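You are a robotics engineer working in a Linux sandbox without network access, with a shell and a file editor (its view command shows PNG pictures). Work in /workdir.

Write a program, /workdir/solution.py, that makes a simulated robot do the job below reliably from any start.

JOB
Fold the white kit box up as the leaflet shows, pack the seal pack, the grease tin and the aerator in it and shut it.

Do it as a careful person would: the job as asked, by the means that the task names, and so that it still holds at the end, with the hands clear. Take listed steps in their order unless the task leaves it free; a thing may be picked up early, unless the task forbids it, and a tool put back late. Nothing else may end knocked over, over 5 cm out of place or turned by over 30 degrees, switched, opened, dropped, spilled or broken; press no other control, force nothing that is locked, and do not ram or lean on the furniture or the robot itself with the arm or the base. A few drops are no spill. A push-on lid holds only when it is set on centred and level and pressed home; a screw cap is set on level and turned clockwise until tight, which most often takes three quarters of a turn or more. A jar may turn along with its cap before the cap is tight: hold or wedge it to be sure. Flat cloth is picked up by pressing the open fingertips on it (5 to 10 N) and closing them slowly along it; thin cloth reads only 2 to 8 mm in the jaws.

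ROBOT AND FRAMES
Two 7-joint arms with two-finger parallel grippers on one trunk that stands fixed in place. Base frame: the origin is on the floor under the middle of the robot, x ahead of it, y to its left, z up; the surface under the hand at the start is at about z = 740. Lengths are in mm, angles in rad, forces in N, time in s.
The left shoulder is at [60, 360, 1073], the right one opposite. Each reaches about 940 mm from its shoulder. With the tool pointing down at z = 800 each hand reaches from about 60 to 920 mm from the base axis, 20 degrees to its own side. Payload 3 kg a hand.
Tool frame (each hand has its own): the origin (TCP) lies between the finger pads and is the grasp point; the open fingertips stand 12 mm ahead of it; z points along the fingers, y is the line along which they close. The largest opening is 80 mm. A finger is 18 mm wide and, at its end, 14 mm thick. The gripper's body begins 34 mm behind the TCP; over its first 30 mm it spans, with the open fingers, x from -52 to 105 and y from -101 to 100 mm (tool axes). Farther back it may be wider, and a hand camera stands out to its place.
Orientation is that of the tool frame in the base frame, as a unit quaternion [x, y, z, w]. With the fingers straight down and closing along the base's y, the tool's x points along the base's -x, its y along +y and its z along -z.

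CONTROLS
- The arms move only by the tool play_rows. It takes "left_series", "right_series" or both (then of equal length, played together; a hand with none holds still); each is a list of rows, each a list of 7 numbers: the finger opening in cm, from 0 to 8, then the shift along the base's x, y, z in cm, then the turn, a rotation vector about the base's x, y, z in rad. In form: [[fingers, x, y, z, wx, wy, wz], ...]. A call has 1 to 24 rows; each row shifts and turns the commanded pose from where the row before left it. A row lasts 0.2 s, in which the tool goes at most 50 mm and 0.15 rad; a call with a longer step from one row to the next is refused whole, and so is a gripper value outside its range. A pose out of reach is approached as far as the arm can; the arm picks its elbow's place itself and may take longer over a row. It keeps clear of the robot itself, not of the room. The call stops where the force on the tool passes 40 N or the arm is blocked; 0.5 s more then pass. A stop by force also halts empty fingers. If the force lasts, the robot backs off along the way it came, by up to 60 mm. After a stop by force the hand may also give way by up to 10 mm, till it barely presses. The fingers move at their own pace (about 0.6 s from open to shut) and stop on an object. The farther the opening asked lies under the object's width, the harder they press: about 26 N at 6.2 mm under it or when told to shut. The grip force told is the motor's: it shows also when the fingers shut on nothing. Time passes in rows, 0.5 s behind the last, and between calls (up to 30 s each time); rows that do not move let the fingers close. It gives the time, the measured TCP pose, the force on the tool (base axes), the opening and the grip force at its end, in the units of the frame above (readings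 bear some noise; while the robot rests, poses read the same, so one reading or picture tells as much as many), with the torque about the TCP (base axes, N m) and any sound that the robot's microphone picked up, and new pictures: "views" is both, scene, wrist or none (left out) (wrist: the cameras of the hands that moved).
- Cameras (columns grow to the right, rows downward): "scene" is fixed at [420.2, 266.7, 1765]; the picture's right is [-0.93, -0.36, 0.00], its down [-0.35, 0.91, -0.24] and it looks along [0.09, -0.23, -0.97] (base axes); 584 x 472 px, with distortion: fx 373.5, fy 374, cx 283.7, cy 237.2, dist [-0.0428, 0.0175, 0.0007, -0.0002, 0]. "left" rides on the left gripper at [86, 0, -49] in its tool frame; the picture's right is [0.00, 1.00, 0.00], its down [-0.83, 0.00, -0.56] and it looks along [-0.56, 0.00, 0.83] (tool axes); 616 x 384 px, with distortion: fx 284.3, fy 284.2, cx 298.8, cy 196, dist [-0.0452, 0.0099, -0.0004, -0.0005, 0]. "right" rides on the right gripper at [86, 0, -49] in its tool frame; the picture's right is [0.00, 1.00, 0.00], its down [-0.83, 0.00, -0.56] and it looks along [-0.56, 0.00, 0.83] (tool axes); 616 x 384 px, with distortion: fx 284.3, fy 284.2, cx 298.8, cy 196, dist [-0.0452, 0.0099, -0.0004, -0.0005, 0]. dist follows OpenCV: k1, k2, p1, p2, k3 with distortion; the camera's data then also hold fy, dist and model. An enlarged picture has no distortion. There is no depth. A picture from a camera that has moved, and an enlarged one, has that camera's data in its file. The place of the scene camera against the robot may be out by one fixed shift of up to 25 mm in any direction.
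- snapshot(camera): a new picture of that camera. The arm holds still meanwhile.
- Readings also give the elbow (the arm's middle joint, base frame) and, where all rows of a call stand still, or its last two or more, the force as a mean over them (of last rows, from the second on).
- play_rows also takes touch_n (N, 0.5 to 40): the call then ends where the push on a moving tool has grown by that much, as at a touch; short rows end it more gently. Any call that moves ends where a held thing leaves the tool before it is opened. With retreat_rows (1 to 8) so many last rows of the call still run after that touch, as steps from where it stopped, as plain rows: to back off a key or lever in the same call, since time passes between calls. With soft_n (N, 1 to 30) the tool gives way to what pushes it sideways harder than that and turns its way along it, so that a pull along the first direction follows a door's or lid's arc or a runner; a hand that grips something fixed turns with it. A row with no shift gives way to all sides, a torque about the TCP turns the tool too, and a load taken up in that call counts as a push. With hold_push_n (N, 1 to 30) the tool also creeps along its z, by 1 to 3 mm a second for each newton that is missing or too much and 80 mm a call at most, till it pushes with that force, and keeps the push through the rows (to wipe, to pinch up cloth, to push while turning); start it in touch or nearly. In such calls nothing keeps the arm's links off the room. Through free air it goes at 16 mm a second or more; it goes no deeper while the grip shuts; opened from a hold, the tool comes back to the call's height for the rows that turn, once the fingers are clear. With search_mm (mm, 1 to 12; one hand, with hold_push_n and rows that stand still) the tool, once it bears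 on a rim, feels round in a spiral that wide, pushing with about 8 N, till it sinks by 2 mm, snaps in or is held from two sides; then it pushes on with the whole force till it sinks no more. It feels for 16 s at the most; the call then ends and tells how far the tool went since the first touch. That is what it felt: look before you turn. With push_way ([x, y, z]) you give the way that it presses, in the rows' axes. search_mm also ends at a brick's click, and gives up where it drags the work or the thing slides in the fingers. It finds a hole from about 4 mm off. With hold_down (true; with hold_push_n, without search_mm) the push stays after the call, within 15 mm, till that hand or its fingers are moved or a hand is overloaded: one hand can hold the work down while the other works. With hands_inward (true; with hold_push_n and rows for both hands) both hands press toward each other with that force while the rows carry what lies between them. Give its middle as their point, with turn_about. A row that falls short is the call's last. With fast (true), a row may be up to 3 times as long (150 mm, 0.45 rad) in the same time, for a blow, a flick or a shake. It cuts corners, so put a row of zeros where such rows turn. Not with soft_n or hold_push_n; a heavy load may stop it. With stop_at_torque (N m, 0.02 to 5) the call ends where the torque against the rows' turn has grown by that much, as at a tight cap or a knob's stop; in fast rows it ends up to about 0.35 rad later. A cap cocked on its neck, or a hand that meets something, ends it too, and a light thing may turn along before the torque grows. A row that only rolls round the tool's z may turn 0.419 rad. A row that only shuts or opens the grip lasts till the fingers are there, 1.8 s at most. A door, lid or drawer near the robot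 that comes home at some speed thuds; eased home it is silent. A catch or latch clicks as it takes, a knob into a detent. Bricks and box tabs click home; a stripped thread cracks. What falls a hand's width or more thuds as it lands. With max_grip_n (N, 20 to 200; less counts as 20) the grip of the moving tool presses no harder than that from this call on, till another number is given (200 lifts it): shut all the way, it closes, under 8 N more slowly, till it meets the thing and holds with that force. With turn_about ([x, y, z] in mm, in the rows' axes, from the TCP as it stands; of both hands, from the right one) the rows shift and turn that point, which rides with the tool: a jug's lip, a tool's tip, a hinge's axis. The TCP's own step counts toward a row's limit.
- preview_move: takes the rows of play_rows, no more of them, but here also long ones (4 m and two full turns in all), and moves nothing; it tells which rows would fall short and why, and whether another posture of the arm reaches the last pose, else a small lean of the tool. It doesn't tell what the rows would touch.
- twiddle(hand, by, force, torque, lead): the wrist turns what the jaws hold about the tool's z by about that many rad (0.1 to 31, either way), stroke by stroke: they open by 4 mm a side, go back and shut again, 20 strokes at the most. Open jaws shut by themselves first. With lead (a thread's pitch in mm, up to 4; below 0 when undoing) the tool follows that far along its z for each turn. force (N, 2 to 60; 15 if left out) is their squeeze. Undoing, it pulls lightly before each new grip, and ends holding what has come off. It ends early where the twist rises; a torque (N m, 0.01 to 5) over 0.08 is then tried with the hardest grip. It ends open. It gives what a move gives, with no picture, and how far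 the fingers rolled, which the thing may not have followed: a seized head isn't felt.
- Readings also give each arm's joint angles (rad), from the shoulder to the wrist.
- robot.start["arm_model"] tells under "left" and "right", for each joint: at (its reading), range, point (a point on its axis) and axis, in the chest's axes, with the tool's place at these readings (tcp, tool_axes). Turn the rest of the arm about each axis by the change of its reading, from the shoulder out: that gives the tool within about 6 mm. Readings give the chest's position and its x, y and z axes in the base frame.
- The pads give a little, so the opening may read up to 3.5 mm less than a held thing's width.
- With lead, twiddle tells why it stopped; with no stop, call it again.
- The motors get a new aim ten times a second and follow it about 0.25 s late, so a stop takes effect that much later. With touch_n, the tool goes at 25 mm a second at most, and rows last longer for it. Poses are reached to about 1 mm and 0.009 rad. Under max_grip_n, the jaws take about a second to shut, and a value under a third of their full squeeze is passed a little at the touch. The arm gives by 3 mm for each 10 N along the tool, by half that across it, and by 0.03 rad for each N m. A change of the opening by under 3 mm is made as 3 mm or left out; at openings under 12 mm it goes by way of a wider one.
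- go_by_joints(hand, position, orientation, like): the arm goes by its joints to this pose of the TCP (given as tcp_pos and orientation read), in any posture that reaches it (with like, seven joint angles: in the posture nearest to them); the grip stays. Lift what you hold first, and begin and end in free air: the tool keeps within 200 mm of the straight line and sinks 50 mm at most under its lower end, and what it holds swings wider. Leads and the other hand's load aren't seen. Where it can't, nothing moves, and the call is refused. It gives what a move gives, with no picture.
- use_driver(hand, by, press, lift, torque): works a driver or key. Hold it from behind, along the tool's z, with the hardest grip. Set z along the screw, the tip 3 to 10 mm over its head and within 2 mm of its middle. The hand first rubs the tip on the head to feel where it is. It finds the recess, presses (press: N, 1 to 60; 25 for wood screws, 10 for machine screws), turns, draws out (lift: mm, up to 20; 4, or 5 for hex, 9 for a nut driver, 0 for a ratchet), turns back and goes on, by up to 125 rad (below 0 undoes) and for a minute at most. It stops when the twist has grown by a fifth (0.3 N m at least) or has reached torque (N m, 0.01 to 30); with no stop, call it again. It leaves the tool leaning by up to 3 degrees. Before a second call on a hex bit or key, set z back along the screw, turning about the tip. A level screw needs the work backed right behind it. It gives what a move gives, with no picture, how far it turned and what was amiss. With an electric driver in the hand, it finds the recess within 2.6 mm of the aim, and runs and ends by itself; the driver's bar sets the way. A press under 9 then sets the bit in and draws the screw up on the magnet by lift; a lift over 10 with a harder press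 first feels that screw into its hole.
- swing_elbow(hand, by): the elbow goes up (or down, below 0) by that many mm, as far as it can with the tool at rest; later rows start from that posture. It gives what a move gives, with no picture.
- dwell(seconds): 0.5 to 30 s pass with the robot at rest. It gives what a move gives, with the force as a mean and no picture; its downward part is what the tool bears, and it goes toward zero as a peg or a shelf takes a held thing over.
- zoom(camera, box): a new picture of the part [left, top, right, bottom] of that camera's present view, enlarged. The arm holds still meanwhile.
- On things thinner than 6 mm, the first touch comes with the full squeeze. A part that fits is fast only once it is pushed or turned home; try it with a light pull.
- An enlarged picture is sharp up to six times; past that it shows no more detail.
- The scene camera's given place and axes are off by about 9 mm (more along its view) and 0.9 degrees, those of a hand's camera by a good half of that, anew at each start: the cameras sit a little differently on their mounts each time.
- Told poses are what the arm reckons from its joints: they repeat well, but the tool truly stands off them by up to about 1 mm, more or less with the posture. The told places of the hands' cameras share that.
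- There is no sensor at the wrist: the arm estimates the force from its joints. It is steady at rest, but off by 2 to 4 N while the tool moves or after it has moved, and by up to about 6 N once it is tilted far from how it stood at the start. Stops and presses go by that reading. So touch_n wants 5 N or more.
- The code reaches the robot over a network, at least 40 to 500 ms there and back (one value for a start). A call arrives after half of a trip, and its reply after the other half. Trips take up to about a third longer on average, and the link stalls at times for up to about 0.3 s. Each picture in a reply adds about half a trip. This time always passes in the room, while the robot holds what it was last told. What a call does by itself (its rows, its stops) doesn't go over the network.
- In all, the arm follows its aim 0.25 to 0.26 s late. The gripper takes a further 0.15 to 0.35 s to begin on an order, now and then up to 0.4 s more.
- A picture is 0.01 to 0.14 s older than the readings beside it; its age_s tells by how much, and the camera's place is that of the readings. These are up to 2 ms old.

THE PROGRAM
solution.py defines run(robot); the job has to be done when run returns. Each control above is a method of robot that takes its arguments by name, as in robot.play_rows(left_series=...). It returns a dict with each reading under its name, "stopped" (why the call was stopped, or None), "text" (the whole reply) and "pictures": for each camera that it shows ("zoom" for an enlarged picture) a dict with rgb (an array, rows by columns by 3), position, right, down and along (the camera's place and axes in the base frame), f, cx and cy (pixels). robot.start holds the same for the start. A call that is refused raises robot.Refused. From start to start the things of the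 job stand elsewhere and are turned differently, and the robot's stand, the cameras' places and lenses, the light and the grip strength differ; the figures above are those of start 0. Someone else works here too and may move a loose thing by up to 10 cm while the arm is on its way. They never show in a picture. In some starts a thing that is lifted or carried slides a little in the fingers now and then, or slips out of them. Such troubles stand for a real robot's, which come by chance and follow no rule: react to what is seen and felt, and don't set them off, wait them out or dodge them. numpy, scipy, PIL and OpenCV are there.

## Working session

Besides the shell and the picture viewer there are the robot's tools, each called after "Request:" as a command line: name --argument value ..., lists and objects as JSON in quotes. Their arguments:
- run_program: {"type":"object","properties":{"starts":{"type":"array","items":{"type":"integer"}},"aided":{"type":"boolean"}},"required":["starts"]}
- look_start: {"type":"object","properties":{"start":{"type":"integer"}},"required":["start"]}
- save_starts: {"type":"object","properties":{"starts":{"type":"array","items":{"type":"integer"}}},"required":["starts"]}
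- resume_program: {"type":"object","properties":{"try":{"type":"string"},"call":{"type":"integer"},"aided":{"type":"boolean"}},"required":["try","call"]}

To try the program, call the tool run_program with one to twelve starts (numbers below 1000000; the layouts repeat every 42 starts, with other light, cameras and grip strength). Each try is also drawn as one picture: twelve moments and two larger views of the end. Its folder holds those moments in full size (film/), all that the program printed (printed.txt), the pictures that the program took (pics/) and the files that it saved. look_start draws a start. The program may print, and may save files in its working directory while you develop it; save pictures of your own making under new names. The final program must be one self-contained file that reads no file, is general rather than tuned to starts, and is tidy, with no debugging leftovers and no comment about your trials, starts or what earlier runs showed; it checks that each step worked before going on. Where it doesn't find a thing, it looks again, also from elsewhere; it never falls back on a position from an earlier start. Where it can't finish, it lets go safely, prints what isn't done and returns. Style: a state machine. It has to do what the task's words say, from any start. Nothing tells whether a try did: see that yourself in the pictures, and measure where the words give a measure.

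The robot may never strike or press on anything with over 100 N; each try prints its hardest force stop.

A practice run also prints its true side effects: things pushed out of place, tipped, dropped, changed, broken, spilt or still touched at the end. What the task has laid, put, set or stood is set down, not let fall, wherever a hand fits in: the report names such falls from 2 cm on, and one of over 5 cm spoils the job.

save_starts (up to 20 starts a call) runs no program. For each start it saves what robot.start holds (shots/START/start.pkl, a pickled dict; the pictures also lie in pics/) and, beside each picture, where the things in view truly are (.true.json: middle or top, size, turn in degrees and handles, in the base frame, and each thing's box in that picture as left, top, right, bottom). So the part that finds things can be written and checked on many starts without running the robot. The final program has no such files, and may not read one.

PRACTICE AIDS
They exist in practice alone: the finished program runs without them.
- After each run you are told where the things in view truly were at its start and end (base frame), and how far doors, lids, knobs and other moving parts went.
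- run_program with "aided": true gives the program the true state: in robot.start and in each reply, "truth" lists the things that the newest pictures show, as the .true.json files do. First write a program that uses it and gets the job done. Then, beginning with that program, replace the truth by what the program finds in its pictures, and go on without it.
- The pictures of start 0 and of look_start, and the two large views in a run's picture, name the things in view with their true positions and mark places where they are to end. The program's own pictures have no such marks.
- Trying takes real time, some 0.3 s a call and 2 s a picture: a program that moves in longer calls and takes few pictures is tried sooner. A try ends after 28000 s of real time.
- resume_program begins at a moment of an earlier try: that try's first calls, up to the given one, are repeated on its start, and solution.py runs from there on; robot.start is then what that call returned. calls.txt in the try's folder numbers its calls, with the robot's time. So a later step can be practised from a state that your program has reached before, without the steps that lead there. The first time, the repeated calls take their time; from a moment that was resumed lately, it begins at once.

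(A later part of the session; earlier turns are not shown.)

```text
truly, at the start (base frame, mm): white kit box middle [645.0, 166.0, 741.0], turned 169.0 degrees; seal pack middle [459.0, 405.0, 750.0], turned -160.0 degrees; white kit box inside top [645.0, 164.0, 743.0], turned 169.0 degrees; grease tin middle [611.0, 470.0, 750.0], turned 112.0 degrees; aerator middle [559.0, -382.0, 749.0], turned 35.0 degrees; white kit box left lid wing middle [703.0, -90.0, 741.0], turned to 0.0 degrees (shut 90.0, open 0.0); white kit box lid middle [599.0, -66.0, 741.0], turned to 0.0 degrees (shut 90.0, open 0.0); white kit box lid flap middle [578.0, -175.0, 741.0], turned to 0.0 degrees (shut 90.0, open 0.0); white kit box back wall middle [622.0, 47.0, 741.0], turned to -0.0 degrees (shut 90.0, open 0.0); white kit box left back ear middle [735.0, 25.0, 741.0], turned to 0.0 degrees (shut 90.0, open 0.0); white kit box right lid wing middle [495.0, -49.0, 741.0], turned to 0.0 degrees (shut 90.0, open 0.0); white kit box right front ear middle [555.0, 308.0, 741.0], turned to -0.0 degrees (shut 90.0, open 0.0); leaflet middle [895.0, -22.0, 873.0], turned -92.0 degrees; white kit box right back ear middle [508.0, 70.0, 741.0], turned to 0.0 degrees (shut 90.0, open 0.0); white kit box inner wall middle [679.0, 337.0, 741.0], turned to 0.0 degrees (shut 90.0, open 0.0); white kit box wall top middle [674.0, 311.0, 741.0], turned to -0.0 degrees (shut 90.0, open 0.0)
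truly, at the end (base frame, mm): white kit box inside top [570.0, 95.0, 743.0], turned -179.0 degrees; white kit box wall top middle [568.0, 190.0, 790.0], turned to 84.4 degrees (shut 90.0, open 0.0); white kit box front wall middle [568.0, 193.0, 766.0], turned to 89.4 degrees (shut 90.0, open 0.0); white kit box lid flap middle [568.0, 182.0, 768.0], turned to 86.8 degrees (shut 90.0, open 0.0); white kit box inner wall middle [568.0, 186.0, 767.0], turned to 94.7 degrees (shut 90.0, open 0.0); white kit box lid middle [570.0, 90.0, 788.0], turned to 93.0 degrees (shut 90.0, open 0.0); white kit box left side middle [661.0, 98.0, 766.0], turned to 89.3 degrees (shut 90.0, open 0.0); white kit box back wall middle [571.0, -1.0, 766.0], turned to 87.7 degrees (shut 90.0, open 0.0); white kit box right lid wing middle [482.0, 91.0, 769.0], turned to 87.8 degrees (shut 90.0, open 0.0); white kit box right side middle [478.0, 95.0, 766.0], turned to 89.7 degrees (shut 90.0, open 0.0); leaflet middle [895.0, -22.0, 873.0], turned -92.0 degrees
truly, parts that move: white kit box left lid wing turns from 90 (shut) to 0 (open) degrees: 0 at the start, 0 to 102.4 on the way, 87.7 at the end; white kit box lid turns from 90 (shut) to 0 (open) degrees: 0 at the start, -1.6 to 93 on the way, 93 at the end; white kit box lid flap turns from 90 (shut) to 0 (open) degrees: 0 at the start, -11 to 106.4 on the way, 86.8 at the end; white kit box back wall turns from 90 (shut) to 0 (open) degrees: -0 at the start, -2.8 to 87.9 on the way, 87.7 at the end; white kit box left back ear turns from 90 (shut) to 0 (open) degrees: 0 at the start, -11.5 to 135 on the way, 90 at the end; white kit box right lid wing turns from 90 (shut) to 0 (open) degrees: 0 at the start, 0 to 103.9 on the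 way, 87.8 at the end; white kit box right front ear turns from 90 (shut) to 0 (open) degrees: -0 at the start, -12.8 to 134.4 on the way, 89.6 at the end; white kit box right back ear turns from 90 (shut) to 0 (open) degrees: 0 at the start, -13.1 to 134.6 on the way, 89.3 at the end

start 57: the program ran to its end; ended at 742 s after 391 calls; force stops 0; side effects: none; picture: runs/087_start57/film.png
truly, at the start (base frame, mm): white kit box middle [562.0, 34.0, 741.0], turned -172.0 degrees; seal pack middle [601.0, 435.0, 750.0], turned 130.0 degrees; white kit box inside top [563.0, 32.0, 743.0], turned -172.0 degrees; grease tin middle [510.0, 334.0, 750.0], turned 73.0 degrees; aerator middle [694.0, -376.0, 749.0], turned 158.0 degrees; white kit box inner wall middle [538.0, 207.0, 741.0], turned to 0.0 degrees (shut 90.0, open 0.0); white kit box wall top middle [541.0, 181.0, 741.0], turned to -0.0 degrees (shut 90.0, open 0.0); white kit box right front ear middle [431.0, 139.0, 741.0], turned to -0.0 degrees (shut 90.0, open 0.0); white kit box front wall middle [545.0, 153.0, 741.0], turned to -0.0 degrees (shut 90.0, open 0.0); white kit box lid middle [596.0, -200.0, 741.0], turned to 0.0 degrees (shut 90.0, open 0.0); white kit box back wall middle [579.0, -86.0, 741.0], turned to -0.0 degrees (shut 90.0, open 0.0); white kit box right lid wing middle [492.0, -218.0, 741.0], turned to 0.0 degrees (shut 90.0, open 0.0); white kit box right back ear middle [465.0, -101.0, 741.0], turned to 0.0 degrees (shut 90.0, open 0.0); white kit box left front ear middle [659.0, 171.0, 741.0], turned to -0.0 degrees (shut 90.0, open 0.0); white kit box left lid wing middle [701.0, -188.0, 741.0], turned to 0.0 degrees (shut 90.0, open 0.0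); white kit box left back ear middle [694.0, -69.0, 741.0], turned to 0.0 degrees (shut 90.0, open 0.0)
truly, at the end (base frame, mm): white kit box inside top [562.0, 98.0, 743.0], turned -174.0 degrees; white kit box wall top middle [552.0, 192.0, 790.0], turned to 85.9 degrees (shut 90.0, open 0.0); white kit box lid flap middle [553.0, 184.0, 769.0], turned to 86.7 degrees (shut 90.0, open 0.0); white kit box front wall middle [552.0, 196.0, 766.0], turned to 89.4 degrees (shut 90.0, open 0.0); white kit box inner wall middle [553.0, 189.0, 766.0], turned to 93.2 degrees (shut 90.0, open 0.0); white kit box lid middle [562.0, 92.0, 789.0], turned to 93.0 degrees (shut 90.0, open 0.0); white kit box left lid wing middle [649.0, 104.0, 770.0], turned to 87.8 degrees (shut 90.0, open 0.0); white kit box left side middle [653.0, 108.0, 766.0], turned to 90.0 degrees (shut 90.0, open 0.0); white kit box back wall middle [571.0, 2.0, 766.0], turned to 87.4 degrees (shut 90.0, open 0.0); white kit box right lid wing middle [475.0, 87.0, 770.0], turned to 87.8 degrees (shut 90.0, open 0.0); white kit box right side middle [471.0, 90.0, 766.0], turned to 89.9 degrees (shut 90.0, open 0.0); leaflet middle [931.0, -7.0, 873.0], turned -83.0 degrees
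truly, parts that move: white kit box inner wall turns from 90 (shut) to 0 (open) degrees: 0 at the start, 0 to 109.2 on the way, 93.2 at the end; white kit box wall top turns from 90 (shut) to 0 (open) degrees: -0 at the start, -0 to 97.3 on the way, 85.9 at the end; white kit box right front ear turns from 90 (shut) to 0 (open) degrees: -0 at the start, -17.9 to 134 on the way, 89.6 at the end; white kit box front wall turns from 90 (shut) to 0 (open) degrees: -0 at the start, -0 to 91.2 on the way, 89.4 at the end; white kit box lid turns from 90 (shut) to 0 (open) degrees: 0 at the start, -1.6 to 93 on the way, 93 at the end; white kit box back wall turns from 90 (shut) to 0 (open) degrees: -0 at the start, -2.8 to 87.4 on the way, 87.4 at the end; white kit box right lid wing turns from 90 (shut) to 0 (open) degrees: 0 at the start, 0 to 102.7 on the way, 87.8 at the end; white kit box right back ear turns from 90 (shut) to 0 (open) degrees: 0 at the start, -18.2 to 135.3 on the way, 89.4 at the end

start 58: the program ran to its end; ended at 696 s after 361 calls; force stops 0; side effects: none; picture: runs/087_start58/film.png
truly, at the start (base frame, mm): white kit box middle [595.0, 16.0, 741.0], turned 179.0 degrees; seal pack middle [482.0, 419.0, 750.0], turned -103.0 degrees; white kit box inside top [595.0, 14.0, 743.0], turned 179.0 degrees; grease tin middle [461.0, 301.0, 750.0], turned -56.0 degrees; aerator middle [447.0, -335.0, 749.0], turned -102.0 degrees; white kit box lid middle [590.0, -221.0, 741.0], turned to 0.0 degrees (shut 90.0, open 0.0); white kit box back wall middle [592.0, -105.0, 741.0], turned to -0.0 degrees (shut 90.0, open 0.0); white kit box right lid wing middle [484.0, -221.0, 741.0], turned to 0.0 degrees (shut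 90.0, open 0.0); white kit box left lid wing middle [695.0, -226.0, 741.0], turned to 0.0 degrees (shut 90.0, open 0.0); white kit box right back ear middle [477.0, -102.0, 741.0], turned to 0.0 degrees (shut 90.0, open 0.0); white kit box left back ear middle [708.0, -107.0, 741.0], turned to 0.0 degrees (shut 90.0, open 0.0); white kit box lid flap middle [587.0, -332.0, 741.0], turned to 0.0 degrees (shut 90.0, open 0.0); white kit box inner wall middle [600.0, 191.0, 741.0], turned to 0.0 degrees (shut 90.0, open 0.0); white kit box wall top middle [599.0, 164.0, 741.0], turned to -0.0 degrees (shut 90.0, open 0.0); white kit box right side middle [480.0, 18.0, 741.0], turned to 0.0 degrees (shut 90.0, open 0.0); white kit box left side middle [711.0, 13.0, 741.0], turned to 0.0 degrees (shut 90.0, open 0.0)
truly, at the end (base frame, mm): white kit box inside top [529.0, 93.0, 743.0], turned -180.0 degrees; white kit box wall top middle [529.0, 189.0, 790.0], turned to 85.6 degrees (shut 90.0, open 0.0); white kit box front wall middle [529.0, 192.0, 766.0], turned to 89.4 degrees (shut 90.0, open 0.0); white kit box lid flap middle [529.0, 180.0, 768.0], turned to 86.7 degrees (shut 90.0, open 0.0); white kit box inner wall middle [529.0, 185.0, 766.0], turned to 93.6 degrees (shut 90.0, open 0.0); white kit box lid middle [529.0, 88.0, 788.0], turned to 93.0 degrees (shut 90.0, open 0.0); white kit box left lid wing middle [617.0, 91.0, 770.0], turned to 87.7 degrees (shut 90.0, open 0.0); white kit box left side middle [621.0, 95.0, 766.0], turned to 89.3 degrees (shut 90.0, open 0.0); white kit box back wall middle [530.0, -2.0, 766.0], turned to 87.6 degrees (shut 90.0, open 0.0); white kit box right lid wing middle [442.0, 91.0, 770.0], turned to 87.8 degrees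 (shut 90.0, open 0.0); white kit box right side middle [438.0, 95.0, 766.0], turned to 89.8 degrees (shut 90.0, open 0.0); leaflet middle [886.0, 29.0, 873.0], turned -103.0 degrees
truly, parts that move: white kit box lid turns from 90 (shut) to 0 (open) degrees: 0 at the start, -1.6 to 93 on the way, 93 at the end; white kit box back wall turns from 90 (shut) to 0 (open) degrees: -0 at the start, -2.8 to 87.6 on the way, 87.6 at the end; white kit box right lid wing turns from 90 (shut) to 0 (open) degrees: 0 at the start, 0 to 103 on the way, 87.8 at the end; white kit box left lid wing turns from 90 (shut) to 0 (open) degrees: 0 at the start, 0 to 103.3 on the way, 87.7 at the end; white kit box right back ear turns from 90 (shut) to 0 (open) degrees: 0 at the start, -12.9 to 134.6 on the way, 89.4 at the end; white kit box left back ear turns from 90 (shut) to 0 (open) degrees: 0 at the start, -8.2 to 135.8 on the way, 89.6 at the end; white kit box lid flap turns from 90 (shut) to 0 (open) degrees: 0 at the start, -11.6 to 106.1 on the way, 86.7 at the end; white kit box inner wall turns from 90 (shut) to 0 (open) degrees: 0 at the start, 0 to 108.6 on the way, 93.6 at the end

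start 59: the program ran to its end; ended at 831 s after 356 calls; force stops 0; side effects: none; picture: runs/087_start59/film.png
truly, at the start (base frame, mm): white kit box middle [654.0, 20.0, 741.0], turned -17.0 degrees; seal pack middle [480.0, 241.0, 750.0], turned -156.0 degrees; white kit box inside top [654.0, 21.0, 743.0], turned -17.0 degrees; grease tin middle [569.0, 372.0, 750.0], turned -121.0 degrees; aerator middle [608.0, -270.0, 749.0], turned 168.0 degrees; white kit box left lid wing middle [623.0, 280.0, 741.0], turned to 0.0 degrees (shut 90.0, open 0.0); white kit box left back ear middle [579.0, 168.0, 741.0], turned to 0.0 degrees (shut 90.0, open 0.0); white kit box inner wall middle [603.0, -148.0, 741.0], turned to 0.0 degrees (shut 90.0, open 0.0); white kit box wall top middle [610.0, -122.0, 741.0], turned to -0.0 degrees (shut 90.0, open 0.0); white kit box front wall middle [619.0, -96.0, 741.0], turned to -0.0 degrees (shut 90.0, open 0.0); white kit box right front ear middle [728.0, -131.0, 741.0], turned to -0.0 degrees (shut 90.0, open 0.0); white kit box lid middle [723.0, 245.0, 741.0], turned to 0.0 degrees (shut 90.0, open 0.0); white kit box lid flap middle [756.0, 352.0, 741.0], turned to 0.0 degrees (shut 90.0, open 0.0); white kit box left front ear middle [508.0, -64.0, 741.0], turned to -0.0 degrees (shut 90.0, open 0.0); white kit box back wall middle [689.0, 135.0, 741.0], turned to -0.0 degrees (shut 90.0, open 0.0); white kit box left side middle [543.0, 54.0, 741.0], turned to 0.0 degrees (shut 90.0, open 0.0)
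truly, at the end (base frame, mm): white kit box middle [572.0, -93.0, 741.0], turned -2.0 degrees; white kit box inside top [572.0, -92.0, 743.0], turned -2.0 degrees; white kit box wall top middle [569.0, -187.0, 790.0], turned to 84.7 degrees (shut 90.0, open 0.0); white kit box lid flap middle [569.0, -179.0, 768.0], turned to 87.1 degrees (shut 90.0, open 0.0); white kit box front wall middle [569.0, -190.0, 766.0], turned to 89.4 degrees (shut 90.0, open 0.0); white kit box inner wall middle [569.0, -183.0, 767.0], turned to 94.5 degrees (shut 90.0, open 0.0); white kit box lid middle [573.0, -87.0, 789.0], turned to 92.7 degrees (shut 90.0, open 0.0); white kit box right lid wing middle [660.0, -93.0, 770.0], turned to 87.7 degrees (shut 90.0, open 0.0); white kit box right side middle [664.0, -97.0, 766.0], turned to 89.3 degrees (shut 90.0, open 0.0); white kit box back wall middle [576.0, 4.0, 766.0], turned to 87.9 degrees (shut 90.0, open 0.0); white kit box left lid wing middle [485.0, -87.0, 770.0], turned to 87.8 degrees (shut 90.0, open 0.0); white kit box left side middle [481.0, -90.0, 766.0], turned to 89.9 degrees (shut 90.0, open 0.0); leaflet middle [936.0, 108.0, 873.0], turned -100.0 degrees
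truly, parts that move: white kit box left lid wing turns from 90 (shut) to 0 (open) degrees: 0 at the start, -0.1 to 102.7 on the way, 87.8 at the end; white kit box left back ear turns from 90 (shut) to 0 (open) degrees: 0 at the start, -13.2 to 135 on the way, 89.4 at the end; white kit box inner wall turns from 90 (shut) to 0 (open) degrees: 0 at the start, 0 to 108.8 on the way, 94.5 at the end; white kit box wall top turns from 90 (shut) to 0 (open) degrees: -0 at the start, -0 to 97.1 on the way, 84.7 at the end; white kit box front wall turns from 90 (shut) to 0 (open) degrees: -0 at the start, -0 to 91.3 on the way, 89.4 at the end; white kit box right front ear turns from 90 (shut) to 0 (open) degrees: -0 at the start, -6.8 to 134.6 on the way, 89.6 at the end; white kit box lid turns from 90 (shut) to 0 (open) degrees: 0 at the start, -1.5 to 92.7 on the way, 92.7 at the end; white kit box lid flap turns from 90 (shut) to 0 (open) degrees: 0 at the start, -11.5 to 108.7 on the way, 87.1 at the end

start 60: the program ran to its end; ended at 705 s after 363 calls; force stops 0; side effects: none; picture: runs/087_start60/film.png
truly, at the start (base frame, mm): white kit box middle [642.0, -34.0, 741.0], turned 0.0 degrees; seal pack middle [592.0, 412.0, 750.0], turned 116.0 degrees; white kit box inside top [642.0, -33.0, 743.0], turned 0.0 degrees; grease tin middle [780.0, 403.0, 750.0], turned -37.0 degrees; aerator middle [673.0, -355.0, 749.0], turned -19.0 degrees; white kit box left front ear middle [526.0, -157.0, 741.0], turned to -0.0 degrees (shut 90.0, open 0.0); white kit box wall top middle [642.0, -182.0, 741.0], turned to -0.0 degrees (shut 90.0, open 0.0); white kit box front wall middle [642.0, -155.0, 741.0], turned to -0.0 degrees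 (shut 90.0, open 0.0); white kit box inner wall middle [642.0, -209.0, 741.0], turned to 0.0 degrees (shut 90.0, open 0.0); white kit box left side middle [526.0, -35.0, 741.0], turned to 0.0 degrees (shut 90.0, open 0.0); white kit box left lid wing middle [535.0, 205.0, 741.0], turned to 0.0 degrees (shut 90.0, open 0.0); white kit box lid middle [641.0, 202.0, 741.0], turned to 0.0 degrees (shut 90.0, open 0.0); white kit box lid flap middle [641.0, 313.0, 741.0], turned to 0.0 degrees (shut 90.0, open 0.0); white kit box right front ear middle [757.0, -156.0, 741.0], turned to -0.0 degrees (shut 90.0, open 0.0); white kit box left back ear middle [526.0, 86.0, 741.0], turned to 0.0 degrees (shut 90.0, open 0.0); white kit box back wall middle [641.0, 86.0, 741.0], turned to -0.0 degrees (shut 90.0, open 0.0)
truly, at the end (base frame, mm): white kit box inside top [565.0, -94.0, 743.0], turned -2.0 degrees; white kit box wall top middle [562.0, -189.0, 790.0], turned to 84.9 degrees (shut 90.0, open 0.0); white kit box front wall middle [562.0, -192.0, 766.0], turned to 89.4 degrees (shut 90.0, open 0.0); white kit box lid flap middle [563.0, -181.0, 768.0], turned to 86.5 degrees (shut 90.0, open 0.0); white kit box inner wall middle [562.0, -185.0, 766.0], turned to 94.2 degrees (shut 90.0, open 0.0); white kit box lid middle [565.0, -88.0, 789.0], turned to 93.2 degrees (shut 90.0, open 0.0); white kit box right lid wing middle [653.0, -94.0, 770.0], turned to 87.8 degrees (shut 90.0, open 0.0); white kit box right side middle [656.0, -98.0, 766.0], turned to 89.9 degrees (shut 90.0, open 0.0); white kit box back wall middle [568.0, 2.0, 766.0], turned to 87.4 degrees (shut 90.0, open 0.0); white kit box left lid wing middle [477.0, -89.0, 770.0], turned to 87.8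 degrees (shut 90.0, open 0.0); white kit box left side middle [473.0, -93.0, 766.0], turned to 90.0 degrees (shut 90.0, open 0.0); leaflet middle [933.0, 19.0, 873.0], turned -99.0 degrees
truly, parts that move: white kit box left front ear turns from 90 (shut) to 0 (open) degrees: -0 at the start, -17 to 134.3 on the way, 89.6 at the end; white kit box wall top turns from 90 (shut) to 0 (open) degrees: -0 at the start, -0 to 97.2 on the way, 84.9 at the end; white kit box front wall turns from 90 (shut) to 0 (open) degrees: -0 at the start, -0 to 91.2 on the way, 89.4 at the end; white kit box inner wall turns from 90 (shut) to 0 (open) degrees: 0 at the start, 0 to 109.2 on the way, 94.2 at the end; white kit box left side turns from 90 (shut) to 0 (open) degrees: 0 at the start, 0 to 143.7 on the way, 90 at the end; white kit box left lid wing turns from 90 (shut) to 0 (open) degrees: 0 at the start, -0.1 to 102.7 on the way, 87.8 at the end; white kit box lid turns from 90 (shut) to 0 (open) degrees: 0 at the start, -1.5 to 93.2 on the way, 93.2 at the end; white kit box lid flap turns from 90 (shut) to 0 (open) degrees: 0 at the start, -11.9 to 106.5 on the way, 86.5 at the end

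start 61: the program ran to its end; ended at 798 s after 366 calls; force stops 0; side effects: none; picture: runs/087_start61/film.png
truly, at the start (base frame, mm): white kit box middle [705.0, 72.0, 741.0], turned 180.0 degrees; seal pack middle [728.0, 508.0, 750.0], turned -107.0 degrees; white kit box inside top [705.0, 70.0, 743.0], turned 180.0 degrees; grease tin middle [624.0, 325.0, 750.0], turned -73.0 degrees; aerator middle [845.0, -350.0, 749.0], turned 3.0 degrees; white kit box right lid wing middle [599.0, -167.0, 741.0], turned to 0.0 degrees (shut 90.0, open 0.0); white kit box right back ear middle [589.0, -48.0, 741.0], turned to 0.0 degrees (shut 90.0, open 0.0); white kit box right front ear middle [590.0, 195.0, 741.0], turned to -0.0 degrees (shut 90.0, open 0.0); white kit box lid middle [705.0, -164.0, 741.0], turned to 0.0 degrees (shut 90.0, open 0.0); white kit box back wall middle [705.0, -49.0, 741.0], turned to -0.0 degrees (shut 90.0, open 0.0); white kit box lid flap middle [705.0, -275.0, 741.0], turned to 0.0 degrees (shut 90.0, open 0.0); white kit box right side middle [589.0, 72.0, 741.0], turned to 0.0 degrees (shut 90.0, open 0.0); white kit box inner wall middle [705.0, 247.0, 741.0], turned to 0.0 degrees (shut 90.0, open 0.0); white kit box wall top middle [705.0, 220.0, 741.0], turned to -0.0 degrees (shut 90.0, open 0.0); white kit box left lid wing middle [810.0, -168.0, 741.0], turned to 0.0 degrees (shut 90.0, open 0.0); white kit box front wall middle [705.0, 193.0, 741.0], turned to -0.0 degrees (shut 90.0, open 0.0)
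truly, at the end (base frame, mm): white kit box inside top [596.0, 91.0, 743.0], turned -179.0 degrees; white kit box wall top middle [595.0, 187.0, 790.0], turned to 83.8 degrees (shut 90.0, open 0.0); white kit box lid flap middle [595.0, 178.0, 769.0], turned to 86.7 degrees (shut 90.0, open 0.0); white kit box front wall middle [595.0, 190.0, 766.0], turned to 89.4 degrees (shut 90.0, open 0.0); white kit box inner wall middle [595.0, 183.0, 767.0], turned to 95.3 degrees (shut 90.0, open 0.0); white kit box lid middle [596.0, 86.0, 789.0], turned to 93.0 degrees (shut 90.0, open 0.0); white kit box left lid wing middle [684.0, 90.0, 770.0], turned to 87.8 degrees (shut 90.0, open 0.0); white kit box left side middle [688.0, 94.0, 766.0], turned to 89.8 degrees (shut 90.0, open 0.0); white kit box back wall middle [597.0, -5.0, 766.0], turned to 87.4 degrees (shut 90.0, open 0.0); white kit box right lid wing middle [508.0, 88.0, 770.0], turned to 87.8 degrees (shut 90.0, open 0.0); white kit box right side middle [505.0, 92.0, 766.0], turned to 89.9 degrees (shut 90.0, open 0.0); leaflet middle [972.0, 59.0, 873.0], turned -98.0 degrees
truly, parts that move: white kit box right lid wing turns from 90 (shut) to 0 (open) degrees: 0 at the start, -0.3 to 103.3 on the way, 87.8 at the end; white kit box right back ear turns from 90 (shut) to 0 (open) degrees: 0 at the start, -8.7 to 134.2 on the way, 89.4 at the end; white kit box right front ear turns from 90 (shut) to 0 (open) degrees: -0 at the start, -8.4 to 135.3 on the way, 89.6 at the end; white kit box lid turns from 90 (shut) to 0 (open) degrees: 0 at the start, -1.6 to 93 on the way, 93 at the end; white kit box back wall turns from 90 (shut) to 0 (open) degrees: -0 at the start, -2.8 to 87.6 on the way, 87.4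 at the end; white kit box lid flap turns from 90 (shut) to 0 (open) degrees: 0 at the start, -12.7 to 106.4 on the way, 86.7 at the end; white kit box right side turns from 90 (shut) to 0 (open) degrees: 0 at the start, 0 to 140.1 on the way, 89.9 at the end; white kit box inner wall turns from 90 (shut) to 0 (open) degrees: 0 at the start, 0 to 109.5 on the way, 95.3 at the end

start 64: the program ran to its end; ended at 798 s after 418 calls; force stops 0; side effects: none; picture: runs/087_start64/film.png
truly, at the start (base frame, mm): white kit box middle [730.0, -17.0, 741.0], turned 1.0 degrees; seal pack middle [683.0, 434.0, 750.0], turned -172.0 degrees; white kit box inside top [729.0, -16.0, 743.0], turned 1.0 degrees; grease tin middle [866.0, 419.0, 750.0], turned -13.0 degrees; aerator middle [731.0, -414.0, 749.0], turned 75.0 degrees; white kit box left lid wing middle [618.0, 220.0, 741.0], turned to 0.0 degrees (shut 90.0, open 0.0); white kit box left front ear middle [617.0, -142.0, 741.0], turned to -0.0 degrees (shut 90.0, open 0.0); white kit box lid flap middle [722.0, 330.0, 741.0], turned to 0.0 degrees (shut 90.0, open 0.0); white kit box left back ear middle [611.0, 100.0, 741.0], turned to 0.0 degrees (shut 90.0, open 0.0); white kit box lid middle [724.0, 219.0, 741.0], turned to 0.0 degrees (shut 90.0, open 0.0); white kit box inner wall middle [734.0, -192.0, 741.0], turned to 0.0 degrees (shut 90.0, open 0.0); white kit box wall top middle [733.0, -165.0, 741.0], turned to -0.0 degrees (shut 90.0, open 0.0); white kit box front wall middle [732.0, -138.0, 741.0], turned to -0.0 degrees (shut 90.0, open 0.0); white kit box left side middle [614.0, -20.0, 741.0], turned to 0.0 degrees (shut 90.0, open 0.0); white kit box back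 wall middle [727.0, 103.0, 741.0], turned to -0.0 degrees (shut 90.0, open 0.0); white kit box right lid wing middle [830.0, 225.0, 741.0], turned to 0.0 degrees (shut 90.0, open 0.0)
truly, at the end (base frame, mm): white kit box middle [702.0, -158.0, 741.0], turned 19.0 degrees; seal pack middle [686.0, -118.0, 753.0], turned 109.0 degrees; white kit box inside top [701.0, -156.0, 743.0], turned 19.0 degrees; grease tin middle [745.0, -182.0, 753.0], turned -9.0 degrees; aerator middle [669.0, -207.0, 752.0], turned 96.0 degrees; white kit box lid flap middle [624.0, 70.0, 934.0], turned to 45.1 degrees (shut 90.0, open 0.0); white kit box lid middle [640.0, 24.0, 840.0], turned to 25.2 degrees (shut 90.0, open 0.0); white kit box right lid wing middle [735.0, 44.0, 852.0], turned to 59.8 degrees (shut 90.0, open 0.0); white kit box wall top middle [732.0, -246.0, 790.0], turned to 81.5 degrees (shut 90.0, open 0.0); white kit box left lid wing middle [552.0, -19.0, 852.0], turned to 60.0 degrees (shut 90.0, open 0.0); white kit box inner wall middle [731.0, -242.0, 767.0], turned to 97.5 degrees (shut 90.0, open 0.0); white kit box front wall middle [733.0, -249.0, 766.0], turned to 89.5 degrees (shut 90.0, open 0.0); white kit box left front ear middle [673.0, -266.0, 766.0], turned to 89.6 degrees (shut 90.0, open 0.0); white kit box right front ear middle [792.0, -226.0, 766.0], turned to 89.6 degrees (shut 90.0, open 0.0); white kit box left side middle [615.0, -187.0, 766.0], turned to 89.0 degrees (shut 90.0, open 0.0); white kit box right side middle [789.0, -128.0, 766.0], turned to 88.7 degrees (shut 90.0, open 0.0)
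truly, parts that move: white kit box left lid wing turns from 90 (shut) to 0 (open) degrees: 0 at the start, 0 to 102.8 on the way, 60 at the end; white kit box left front ear turns from 90 (shut) to 0 (open) degrees: -0 at the start, -7.6 to 134.8 on the way, 89.6 at the end; white kit box lid flap turns from 90 (shut) to 0 (open) degrees: 0 at the start, -13.2 to 94.1 on the way, 45.1 at the end; white kit box left back ear turns from 90 (shut) to 0 (open) degrees: 0 at the start, -7.9 to 134.3 on the way, 83 at the end; white kit box lid turns from 90 (shut) to 0 (open) degrees: 0 at the start, -1.6 to 58.4 on the way, 25.2 at the end; white kit box inner wall turns from 90 (shut) to 0 (open) degrees: 0 at the start, 0 to 108.6 on the way, 97.5 at the end; white kit box wall top turns from 90 (shut) to 0 (open) degrees: -0 at the start, -0 to 96.3 on the way, 81.5 at the end; white kit box front wall turns from 90 (shut) to 0 (open) degrees: -0 at the start, -0 to 91.3 on the way, 89.5 at the end

start 70: the program ran to its end; ended at 867 s after 397 calls; force stops 0; side effects: none; picture: runs/087_start70/film.png
truly, at the start (base frame, mm): white kit box middle [577.0, -167.0, 741.0], turned -20.0 degrees; seal pack middle [469.0, 205.0, 750.0], turned 86.0 degrees; white kit box inside top [577.0, -166.0, 743.0], turned -20.0 degrees; grease tin middle [685.0, 271.0, 750.0], turned -30.0 degrees; aerator middle [707.0, -405.0, 749.0], turned 97.0 degrees; white kit box right front ear middle [642.0, -322.0, 741.0], turned to -0.0 degrees (shut 90.0, open 0.0); white kit box front wall middle [535.0, -280.0, 741.0], turned to -0.0 degrees (shut 90.0, open 0.0); white kit box wall top middle [525.0, -306.0, 741.0], turned to -0.0 degrees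 (shut 90.0, open 0.0); white kit box inner wall middle [516.0, -331.0, 741.0], turned to 0.0 degrees (shut 90.0, open 0.0); white kit box lid flap middle [698.0, 158.0, 741.0], turned to 0.0 degrees (shut 90.0, open 0.0); white kit box left lid wing middle [561.0, 94.0, 741.0], turned to 0.0 degrees (shut 90.0, open 0.0); white kit box right side middle [685.0, -208.0, 741.0], turned to 0.0 degrees (shut 90.0, open 0.0); white kit box lid middle [659.0, 54.0, 741.0], turned to 0.0 degrees (shut 90.0, open 0.0); white kit box left front ear middle [426.0, -242.0, 741.0], turned to -0.0 degrees (shut 90.0, open 0.0); white kit box left side middle [468.0, -127.0, 741.0], turned to 0.0 degrees (shut 90.0, open 0.0); white kit box left back ear middle [511.0, -14.0, 741.0], turned to 0.0 degrees (shut 90.0, open 0.0)
truly, at the end (base frame, mm): white kit box inside top [573.0, -99.0, 743.0], turned 3.0 degrees; white kit box wall top middle [577.0, -194.0, 790.0], turned to 84.4 degrees (shut 90.0, open 0.0); white kit box front wall middle [577.0, -197.0, 766.0], turned to 89.4 degrees (shut 90.0, open 0.0); white kit box inner wall middle [577.0, -190.0, 767.0], turned to 94.7 degrees (shut 90.0, open 0.0); white kit box lid flap middle [577.0, -186.0, 767.0], turned to 86.3 degrees (shut 90.0, open 0.0); white kit box lid middle [573.0, -93.0, 788.0], turned to 93.4 degrees (shut 90.0, open 0.0); white kit box right lid wing middle [660.0, -92.0, 769.0], turned to 87.8 degrees (shut 90.0, open 0.0); white kit box right side middle [664.0, -96.0, 766.0], turned to 89.7 degrees (shut 90.0, open 0.0); white kit box back wall middle [568.0, -3.0, 766.0], turned to 87.5 degrees (shut 90.0, open 0.0); white kit box left lid wing middle [485.0, -100.0, 769.0], turned to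 87.8 degrees (shut 90.0, open 0.0); white kit box left side middle [481.0, -105.0, 766.0], turned to 89.9 degrees (shut 90.0, open 0.0); leaflet middle [911.0, -79.0, 873.0], turned -85.0 degrees
truly, parts that move: white kit box right front ear turns from 90 (shut) to 0 (open) degrees: -0 at the start, -8.7 to 134.9 on the way, 89.6 at the end; white kit box front wall turns from 90 (shut) to 0 (open) degrees: -0 at the start, -0 to 91.1 on the way, 89.4 at the end; white kit box wall top turns from 90 (shut) to 0 (open) degrees: -0 at the start, -0 to 97.4 on the way, 84.4 at the end; white kit box inner wall turns from 90 (shut) to 0 (open) degrees: 0 at the start, 0 to 109.7 on the way, 94.7 at the end; white kit box lid flap turns from 90 (shut) to 0 (open) degrees: 0 at the start, -11.6 to 107.9 on the way, 86.3 at the end; white kit box left lid wing turns from 90 (shut) to 0 (open) degrees: 0 at the start, -0.4 to 103.5 on the way, 87.8 at the end; white kit box right side turns from 90 (shut) to 0 (open) degrees: 0 at the start, 0 to 140.2 on the way, 89.7 at the end; white kit box lid turns from 90 (shut) to 0 (open) degrees: 0 at the start, -1.6 to 93.4 on the way, 93.4 at the end

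start 73: the program ran to its end; ended at 797 s after 380 calls; force stops 0; side effects: none; picture: runs/087_start73/film.png
truly, at the start (base frame, mm): white kit box middle [724.0, 116.0, 741.0], turned 175.0 degrees; seal pack middle [753.0, 425.0, 750.0], turned 172.0 degrees; white kit box inside top [723.0, 114.0, 743.0], turned 175.0 degrees; grease tin middle [630.0, 357.0, 750.0], turned 29.0 degrees; aerator middle [703.0, -307.0, 749.0], turned 177.0 degrees; white kit box right lid wing middle [597.0, -113.0, 741.0], turned to 0.0 degrees (shut 90.0, open 0.0); white kit box right front ear middle [619.0, 248.0, 741.0], turned to -0.0 degrees (shut 90.0, open 0.0); white kit box lid flap middle [693.0, -230.0, 741.0], turned to 0.0 degrees (shut 90.0, open 0.0); white kit box lid middle [702.0, -120.0, 741.0], turned to 0.0 degrees (shut 90.0, open 0.0); white kit box right back ear middle [598.0, 6.0, 741.0], turned to 0.0 degrees (shut 90.0, open 0.0); white kit box right side middle [608.0, 126.0, 741.0], turned to 0.0 degrees (shut 90.0, open 0.0); white kit box back wall middle [713.0, -5.0, 741.0], turned to -0.0 degrees (shut 90.0, open 0.0); white kit box left lid wing middle [808.0, -132.0, 741.0], turned to 0.0 degrees (shut 90.0, open 0.0); white kit box front wall middle [734.0, 236.0, 741.0], turned to -0.0 degrees (shut 90.0, open 0.0); white kit box wall top middle [737.0, 263.0, 741.0], turned to -0.0 degrees (shut 90.0, open 0.0); white kit box inner wall middle [739.0, 290.0, 741.0], turned to 0.0 degrees (shut 90.0, open 0.0)
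truly, at the end (base frame, mm): white kit box inside top [622.0, 91.0, 743.0], turned -179.0 degrees; white kit box wall top middle [620.0, 186.0, 790.0], turned to 83.9 degrees (shut 90.0, open 0.0); white kit box front wall middle [620.0, 190.0, 766.0], turned to 89.4 degrees (shut 90.0, open 0.0); white kit box lid flap middle [620.0, 178.0, 768.0], turned to 87.2 degrees (shut 90.0, open 0.0); white kit box inner wall middle [620.0, 183.0, 767.0], turned to 95.2 degrees (shut 90.0, open 0.0); white kit box lid middle [622.0, 86.0, 788.0], turned to 92.6 degrees (shut 90.0, open 0.0); white kit box left lid wing middle [710.0, 91.0, 770.0], turned to 87.7 degrees (shut 90.0, open 0.0); white kit box left side middle [713.0, 95.0, 766.0], turned to 89.3 degrees (shut 90.0, open 0.0); white kit box back wall middle [624.0, -5.0, 766.0], turned to 88.0 degrees (shut 90.0, open 0.0); white kit box right lid wing middle [534.0, 88.0, 770.0], turned to 87.8 degrees (shut 90.0, open 0.0); white kit box right side middle [530.0, 91.0, 766.0], turned to 89.9 degrees (shut 90.0, open 0.0)
truly, parts that move: white kit box right lid wing turns from 90 (shut) to 0 (open) degrees: 0 at the start, 0 to 104.7 on the way, 87.8 at the end; white kit box right front ear turns from 90 (shut) to 0 (open) degrees: -0 at the start, -9.4 to 134.7 on the way, 89.6 at the end; white kit box lid flap turns from 90 (shut) to 0 (open) degrees: 0 at the start, -13.8 to 106.9 on the way, 87.2 at the end; white kit box lid turns from 90 (shut) to 0 (open) degrees: 0 at the start, -1.6 to 92.6 on the way, 92.6 at the end; white kit box right back ear turns from 90 (shut) to 0 (open) degrees: 0 at the start, -9.7 to 134.7 on the way, 89.5 at the end; white kit box right side turns from 90 (shut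) to 0 (open) degrees: 0 at the start, -0.1 to 140.5 on the way, 89.9 at the end; white kit box back wall turns from 90 (shut) to 0 (open) degrees: -0 at the start, -2.9 to 88 on the way, 88 at the end; white kit box left lid wing turns from 90 (shut) to 0 (open) degrees: 0 at the start, 0 to 102.5 on the way, 87.7 at the end
```

```bash
cd /workdir; python3 lg.py 87 -c 2 -m 16
```

```text
== 087_start43 OK 
== 087_start47 OK 
== 087_start54 OK 
== 087_start56 OK 
== 087_start57 OK sides*5
== 087_start58 OK 
== 087_start59 OK 
== 087_start60 OK 
== 087_start61 OK 
== 087_start64 FAIL pack*5 shut*5 tuck_wings*4
334 tuck_wings:1478 F[-16 -2 3]g76.9 A[16 1 -3] box@622,-100,742/-1/0 pack@622,-66,753/89/0 tin@657,-144,753/-29/0 aerator@580,-139,753/77/0 lw=98 lid=53 bw=64 rw=89
335 tuck_wings:1480 F[-4 -3 -1] A[2 3 0] box@624,-107,741/-2/0 pack@625,-73,753/89/0 tin@659,-152,753/-30/0 aerator@582,-146,752/76/0 lid=58 bw=72 rs=92 rbe=89 STOP row 1
## tuck_wings: row 11 (left hand): the force on the tool changed by as much as was asked
357 tuck_wings:1478 F[-14 -4 2]g76.9 A[15 1 -2] box@635,-121,742/2/0 pack@633,-85,753/92/0 tin@672,-161,753/-25/0 aerator@594,-162,753/80/0 lw=98 lid=53 bw=65 rw=91
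358 tuck_wings:1480 F[-5 -2 2] A[4 1 2] box@640,-127,742/2/0 pack@638,-91,753/92/0 tin@677,-167,753/-26/0 aerator@598,-168,752/80/0 lw=94 lid=58 bw=72 rw=89 rs=91 rbe=89 
## tuck_wings: row 11 (left hand): the force on the tool changed by as much as was asked
380 tuck_wings:1478 F[-12 -2 2]g77.4 A[12 0 -1] box@652,-142,742/7/0 pack@646,-104,753/98/0 tin@693,-176,753/-20/0 aerator@614,-186,753/85/0 lw=99 lid=52 bw=64 rw=90
381 tuck_wings:1480 F[-4 -3 -1] A[2 2 0] box@658,-151,742/8/0 pack@652,-112,753/98/0 tin@699,-184,753/-19/0 aerator@620,-194,753/86/0 lw=96 lid=57 bw=72 rw=92 rs=92 rbe=8
## tuck_wings: row 11 (left hand): the force on the tool changed by as much as was asked
404 tuck_wings:1478 F[-15 -3 3]g77.1 A[11 2 0] box@678,-156,742/13/0 pack@668,-116,753/103/0 tin@719,-186,753/-15/0 aerator@641,-202,753/90/0 lw=98 lid=53 bw=65 rw=90
405 tuck_wings:1480 F[-4 -2 1] A[0 1 2] box@686,-164,741/14/0 pack@674,-123,753/104/0 tin@726,-193,753/-14/0 aerator@648,-210,752/91/0 lw=94 lid=58 bw=73 rs=92 rbe=89 STO
## tuck_wings: row 12 (left hand): the force on the tool changed by as much as was asked
## Not done: tuck_wings, tuck_flap
== 087_start70 OK back_wall*2 pack*5
220 back_wall:1206 F[0 1 2]g2.8 A[1 1 -1]
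221 back_wall:1209 F[1 0 1]g0.0 A[1 2 -1] box@570,-89,742/5/0 STOP row 6 (right hand): the held thing left the tool
## back_wall: row 6 (right hand): the held thing left the tool
331 pick<pack:1374 F[1 2 2]g23.1 A[0 3 1]
332 carry<pack:1387 F[0 0 0]g2.1 A[0 2 1] aerator@652,-324,749/98/0 STOP row 10 (right hand): the held thing left the tool
## pack: row 10 (right hand): the held thing left the tool
== 087_start73 OK 
```

```bash
cd /workdir; python3 lg.py 87 -n 64 -s shut,tuck_wings -w 230 | head -32; python3 lg.py 87 -s shut,tuck_wings -g 'tuck_wings:14(78|80)|LOC.*back=[23]' -w 210 | sed 's/ pack@[^ ]*//; s/ tin@[^ ]*//; s/ aerator@[^ ]*//' | grep -v "^==" | head -50
```

```text
== 087_start64 FAIL pack*5 shut*5 tuck_wings*4
>> shut at 321 clock 595.9
322 look_over<shut:783 F[0 -1 0] A[-1 0 0]
= LOCATE x=624.1 y=-83.9 yaw=1.8 side+=90.0 side-=90.0 back=26.3 lid=20.3 wing+=59.5 wing-=57.6 flap=100.0 sup 282 0.66 err [-1.1 1.] 0.2
>> tuck_wings at 324 clock 597.5
325 park<bring_lid_over:749 F[0 0 1] A[0 1 0]
326 bring_lid_over<tuck_wings:1447 F[1 -2 2]g36.3 A[-1 -1 0]
328 bring_lid_over<tuck_wings:1451 F[0 0 1]g36.3 A[0 -1 0]
329 bring_lid_over<tuck_wings:1452 F[1 -1 0]g9.2 A[0 -1 0]
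330 bring_lid_over<tuck_wings:1457 F[0 -1 1]g9.2 A[-1 -1 1] lid=41 rbe=87
331 bring_lid_over<tuck_wings:1457 F[0 0 1]g9.2 A[0 1 0] lid=53
332 bring_lid_over<tuck_wings:1459 F[1 0 1]g30.2 A[0 1 0]
333 tuck_wings:1475 F[1 1 1] A[-1 1 0] box@622,-92,741/-1/0 pack@622,-59,753/90/0 tin@658,-137,753/-29/0 aerator@581,-133,752/77/0 lbe=88 lid=50 flap=44 bw=69
334 tuck_wings:1478 F[-16 -2 3]g76.9 A[16 1 -3] box@622,-100,742/-1/0 pack@622,-66,753/89/0 tin@657,-144,753/-29/0 aerator@580,-139,753/77/0 lw=98 lid=53 bw=64 rw=89
335 tuck_wings:1480 F[-4 -3 -1] A[2 3 0] box@624,-107,741/-2/0 pack@625,-73,753/89/0 tin@659,-152,753/-30/0 aerator@582,-146,752/76/0 lid=58 bw=72 rs=92 rbe=89 STOP row 11 (left hand): the force on the tool changed by as much as w
## tuck_wings: row 11 (left hand): the force on the tool changed by as much as was asked
336 let_go:1531 F[-4 -2 -1] A[4 2 0]
337 draw_back<let_go:1229 F[-2 0 2] A[0 -2 -2] box@633,-101,741/3/0 pack@630,-67,753/93/0 tin@670,-142,753/-25/0 aerator@592,-144,752/81/0 lw=84 lid=55 rw=82 rs=89
338 let_go:1531 F[-2 0 2] A[0 -2 -1]
339 draw_back<let_go:1229 F[-1 -1 0] A[0 -1 -1] box@637,-106,741/5/0 pack@633,-72,753/95/0 tin@675,-146,753/-23/0 aerator@597,-151,752/83/0 lw=60 lid=49 bw=66 rw=62
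340 let_go:1536 F[-1 -1 0] A[1 -1 0] lid=40 bw=54 rw=60 rbe=86
341 let_go:1536 F[1 0 1] A[1 0 0] lbe=86 lid=42 bw=52
342 let_go:1539 F[0 -1 1] A[0 -2 2] lbe=82 lid=24 flap=45 bw=28
343 let_go:1540 F[0 -1 1] A[0 -2 2]
344 let_go:1539 F[0 -1 0] A[-1 -1 3]
>> shut at 344 clock 642.8
345 look_over<shut:783 F[0 1 0] A[-1 2 0]
= LOCATE x=636.8 y=-108.1 yaw=5.4 side+=90.0 side-=90.0 back=29.5 lid=20.6 wing+=59.5 wing-=58.8 flap=100.0 sup 244 0.65 err [-0.8 0.2] -0.4
>> tuck_wings at 347 clock 646.3
348 park<bring_lid_over:749 F[0 0 -1] A[-1 0 0]
349 bring_lid_over<tuck_wings:1447 F[0 -1 0]g36.1 A[-3 -3 0]
351 bring_lid_over<tuck_wings:1451 F[0 0 -1]g36.1 A[-3 -2 -1] rbe=82
= LOCATE x=570.2 y=86.2 yaw=177.9 side+=90.0 side-=90.0 back=32.2 lid=23.2 wing+=61.4 wing-=58.3 flap=52.4 sup 293 0.70 err [-1.1 3.3] 0.1
333 tuck_wings:1478 F[-16 0 2]g77.4 A[15 2 -2] rw=100 bw=76 lw=94
334 tuck_wings:1480 F[-12 -1 5]g77.8 A[10 0 2] rw=104 lid=73 lw=100 ls=90
= LOCATE x=621.5 y=86.1 yaw=178.5 side+=90.0 side-=90.0 back=33.2 lid=23.0 wing+=63.2 wing-=61.3 flap=55.9 sup 268 0.68 err [0.5 1.1] -0.5
316 tuck_wings:1478 F[-13 1 2]g77.4 A[12 1 -2] box@620,95,742/-180/0 rw=99 bw=77 lw=93 lid=40
317 tuck_wings:1480 F[-9 2 1]g78.1 A[9 2 3] box@622,92,743/-179/1 rw=101 lw=100 lid=73
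= LOCATE x=523.4 y=85.7 yaw=178.7 side+=90.0 side-=90.0 back=33.9 lid=19.2 wing+=60.4 wing-=59.6 flap=53.7 sup 328 0.75 err [-0.3 2.7] 0.3
336 tuck_wings:1478 F[-14 -5 1]g78.4 A[15 0 -1] rw=99 lw=93 bw=81
337 tuck_wings:1480 F[-10 -2 -1] A[11 0 4] box@522,89,744/-178/1 rw=103 lid=71 lw=97
= LOCATE x=569.9 y=84.9 yaw=178.3 side+=90.0 side-=90.0 back=32.5 lid=19.3 wing+=60.6 wing-=59.3 flap=68.2 sup 309 0.70 err [0.1 1.9] 0.7
343 tuck_wings:1478 F[-14 -2 2]g77.3 A[12 2 -2] box@567,96,742/-179/0 rw=99 lid=39 lw=90 bw=78
344 tuck_wings:1480 F[-5 0 0]g78.1 A[9 2 4] box@566,90,745/-178/2 rw=104 lid=74 lw=95
= LOCATE x=561.1 y=87.1 yaw=181.9 side+=90.0 side-=90.0 back=32.8 lid=21.3 wing+=60.9 wing-=58.4 flap=100.0 sup 304 0.71 err [-0.2 1.1] 0.1
368 tuck_wings:1478 F[-16 -1 3]g77.0 A[15 3 0] box@557,99,742/-175/0 rw=101 lid=44 bw=73 lw=92
369 tuck_wings:1480 F[-12 -2 0]g77.5 A[11 1 6] box@560,95,744/-175/2 lid=73 lw=100 ls=92 lbe=89
= LOCATE x=529.4 y=82.1 yaw=177.5 side+=90.0 side-=90.0 back=26.4 lid=20.9 wing+=61.3 wing-=59.5 flap=71.8 sup 321 0.73 err [-1.3 2.2] 0.5
339 tuck_wings:1478 F[-15 -1 0]g77.4 A[14 0 -3] box@527,95,742/179/0 rw=98 lid=37 bw=78 lw=93
340 tuck_wings:1480 F[-11 -1 -1]g78.0 A[13 0 1] box@528,90,744/-179/2 rw=103 lid=74 lw=96 lbe=89
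= LOCATE x=572.9 y=-83.7 yaw=361.6 side+=90.0 side-=90.0 back=33.6 lid=17.0 wing+=60.9 wing-=57.9 flap=100.0 sup 277 0.65 err [-1.9 0.8] -0.6
333 tuck_wings:1478 F[-12 1 2]g77.6 A[12 3 -3] box@570,-92,742/-1/0 lw=99 bw=78 rw=89
334 tuck_wings:1480 F[-8 2 1]g78.1 A[9 1 2] lw=103 lid=75 rw=94
= LOCATE x=564.3 y=-84.4 yaw=1.6 side+=90.0 side-=90.0 back=27.5 lid=21.2 wing+=60.3 wing-=58.8 flap=54.5 sup 316 0.72 err [-0.2 1.4] -0.6
341 tuck_wings:1478 F[-16 -1 1]g77.2 A[13 2 -1] lw=98 rw=92 bw=75
342 tuck_wings:1480 F[-11 -1 1]g78.2 A[8 3 1] lw=101 lid=72 ls=92 rw=99 rs=90 rbe=89
= LOCATE x=594.5 y=83.2 yaw=177.6 side+=90.0 side-=90.0 back=26.4 lid=21.5 wing+=60.6 wing-=58.0 flap=54.0 sup 282 0.67 err [-0.4 1.2] 0.4
344 tuck_wings:1478 F[-16 -1 2]g78.4 A[14 2 0] box@592,95,742/-180/0 rw=99 lid=43 bw=74 lw=92
345 tuck_wings:1480 F[-10 -1 1] A[10 3 2] box@595,90,743/-179/1 lid=72 rs=92 lw=100 ls=92
= LOCATE x=624.1 y=-83.9 yaw=1.8 side+=90.0 side-=90.0 back=26.3 lid=20.3 wing+=59.5 wing-=57.6 flap=100.0 sup 282 0.66 err [-1.1 1.] 0.2
334 tuck_wings:1478 F[-16 -2 3]g76.9 A[16 1 -3] box@622,-100,742/-1/0 lw=98 lid=53 bw=64 rw=89
335 tuck_wings:1480 F[-4 -3 -1] A[2 3 0] box@624,-107,741/-2/0 lid=58 bw=72 rs=92 rbe=89 STOP row 11 (left hand): the force on the tool cha
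= LOCATE x=636.8 y=-108.1 yaw=5.4 side+=90.0 side-=90.0 back=29.5 lid=20.6 wing+=59.5 wing-=58.8 flap=100.0 sup 244 0.65 err [-0.8 0.2] -0.4
357 tuck_wings:1478 F[-14 -4 2]g76.9 A[15 1 -2] box@635,-121,742/2/0 lw=98 lid=53 bw=65 rw=91
358 tuck_wings:1480 F[-5 -2 2] A[4 1 2] box@640,-127,742/2/0 lw=94 lid=58 bw=72 rw=89 rs=91 rbe=89 STOP row 11 (left hand): the force on th
= LOCATE x=652.1 y=-124.8 yaw=9.2 side+=90.0 side-=90.0 back=29.4 lid=22.9 wing+=59.7 wing-=59.1 flap=100.0 sup 283 0.72 err [-0.9 0.9] -0.2
380 tuck_wings:1478 F[-12 -2 2]g77.4 A[12 0 -1] box@652,-142,742/7/0 lw=99 lid=52 bw=64 rw=90
381 tuck_wings:1480 F[-4 -3 -1] A[2 2 0] box@658,-151,742/8/0 lw=96 lid=57 bw=72 rw=92 rs=92 rbe=89 STOP row 11 (left hand): the force on 
= LOCATE x=677.6 y=-143.2 yaw=14.8 side+=90.0 side-=90.0 back=27.6 lid=26.1 wing+=59.4 wing-=60.0 flap=45.0 sup 267 0.66 err [-1.4 0.6] 0.2
404 tuck_wings:1478 F[-15 -3 3]g77.1 A[11 2 0] box@678,-156,742/13/0 lw=98 lid=53 bw=65 rw=90
405 tuck_wings:1480 F[-4 -2 1] A[0 1 2] box@686,-164,741/14/0 lw=94 lid=58 bw=73 rs=92 rbe=89 STOP row 12 (left hand): the force on the t
= LOCATE x=702.8 y=-158.2 yaw=19.0 side+=90.0 side-=90.0 back=28.1 lid=26.2 wing+=60.0 wing-=59.0 flap=63.7 sup 280 0.71 err [-0.7 0.5] -0.0
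= LOCATE x=572.1 y=-91.1 yaw=365.7 side+=90.0 side-=90.0 back=29.0 lid=21.6 wing+=60.3 wing-=57.6 flap=67.4 sup 303 0.69 err [-0.9 2.2] -0.7
375 tuck_wings:1478 F[-14 -1 3]g78.4 A[11 3 -1] box@572,-100,742/4/0 lw=101 lid=41 rw=92 bw=76
376 tuck_wings:1480 F[-9 1 0]g78.8 A[8 2 2] box@573,-96,743/3/1 lw=104 lid=74 rw=98
= LOCATE x=623.7 y=84.1 yaw=178.3 side+=90.0 side-=90.0 back=28.7 lid=18.8 wing+=59.9 wing-=57.7 flap=50.5 sup 296 0.67 err [-1.6 3.1] -0.3
359 tuck_wings:1478 F[-11 -2 -2]g78.4 A[11 0 -1] rw=100 lid=37 bw=80 lw=94
360 tuck_wings:1480 F[-8 -2 -2]g78.9 A[9 2 2] box@621,88,744/-179/1 rw=105 lid=74 lw=97
```

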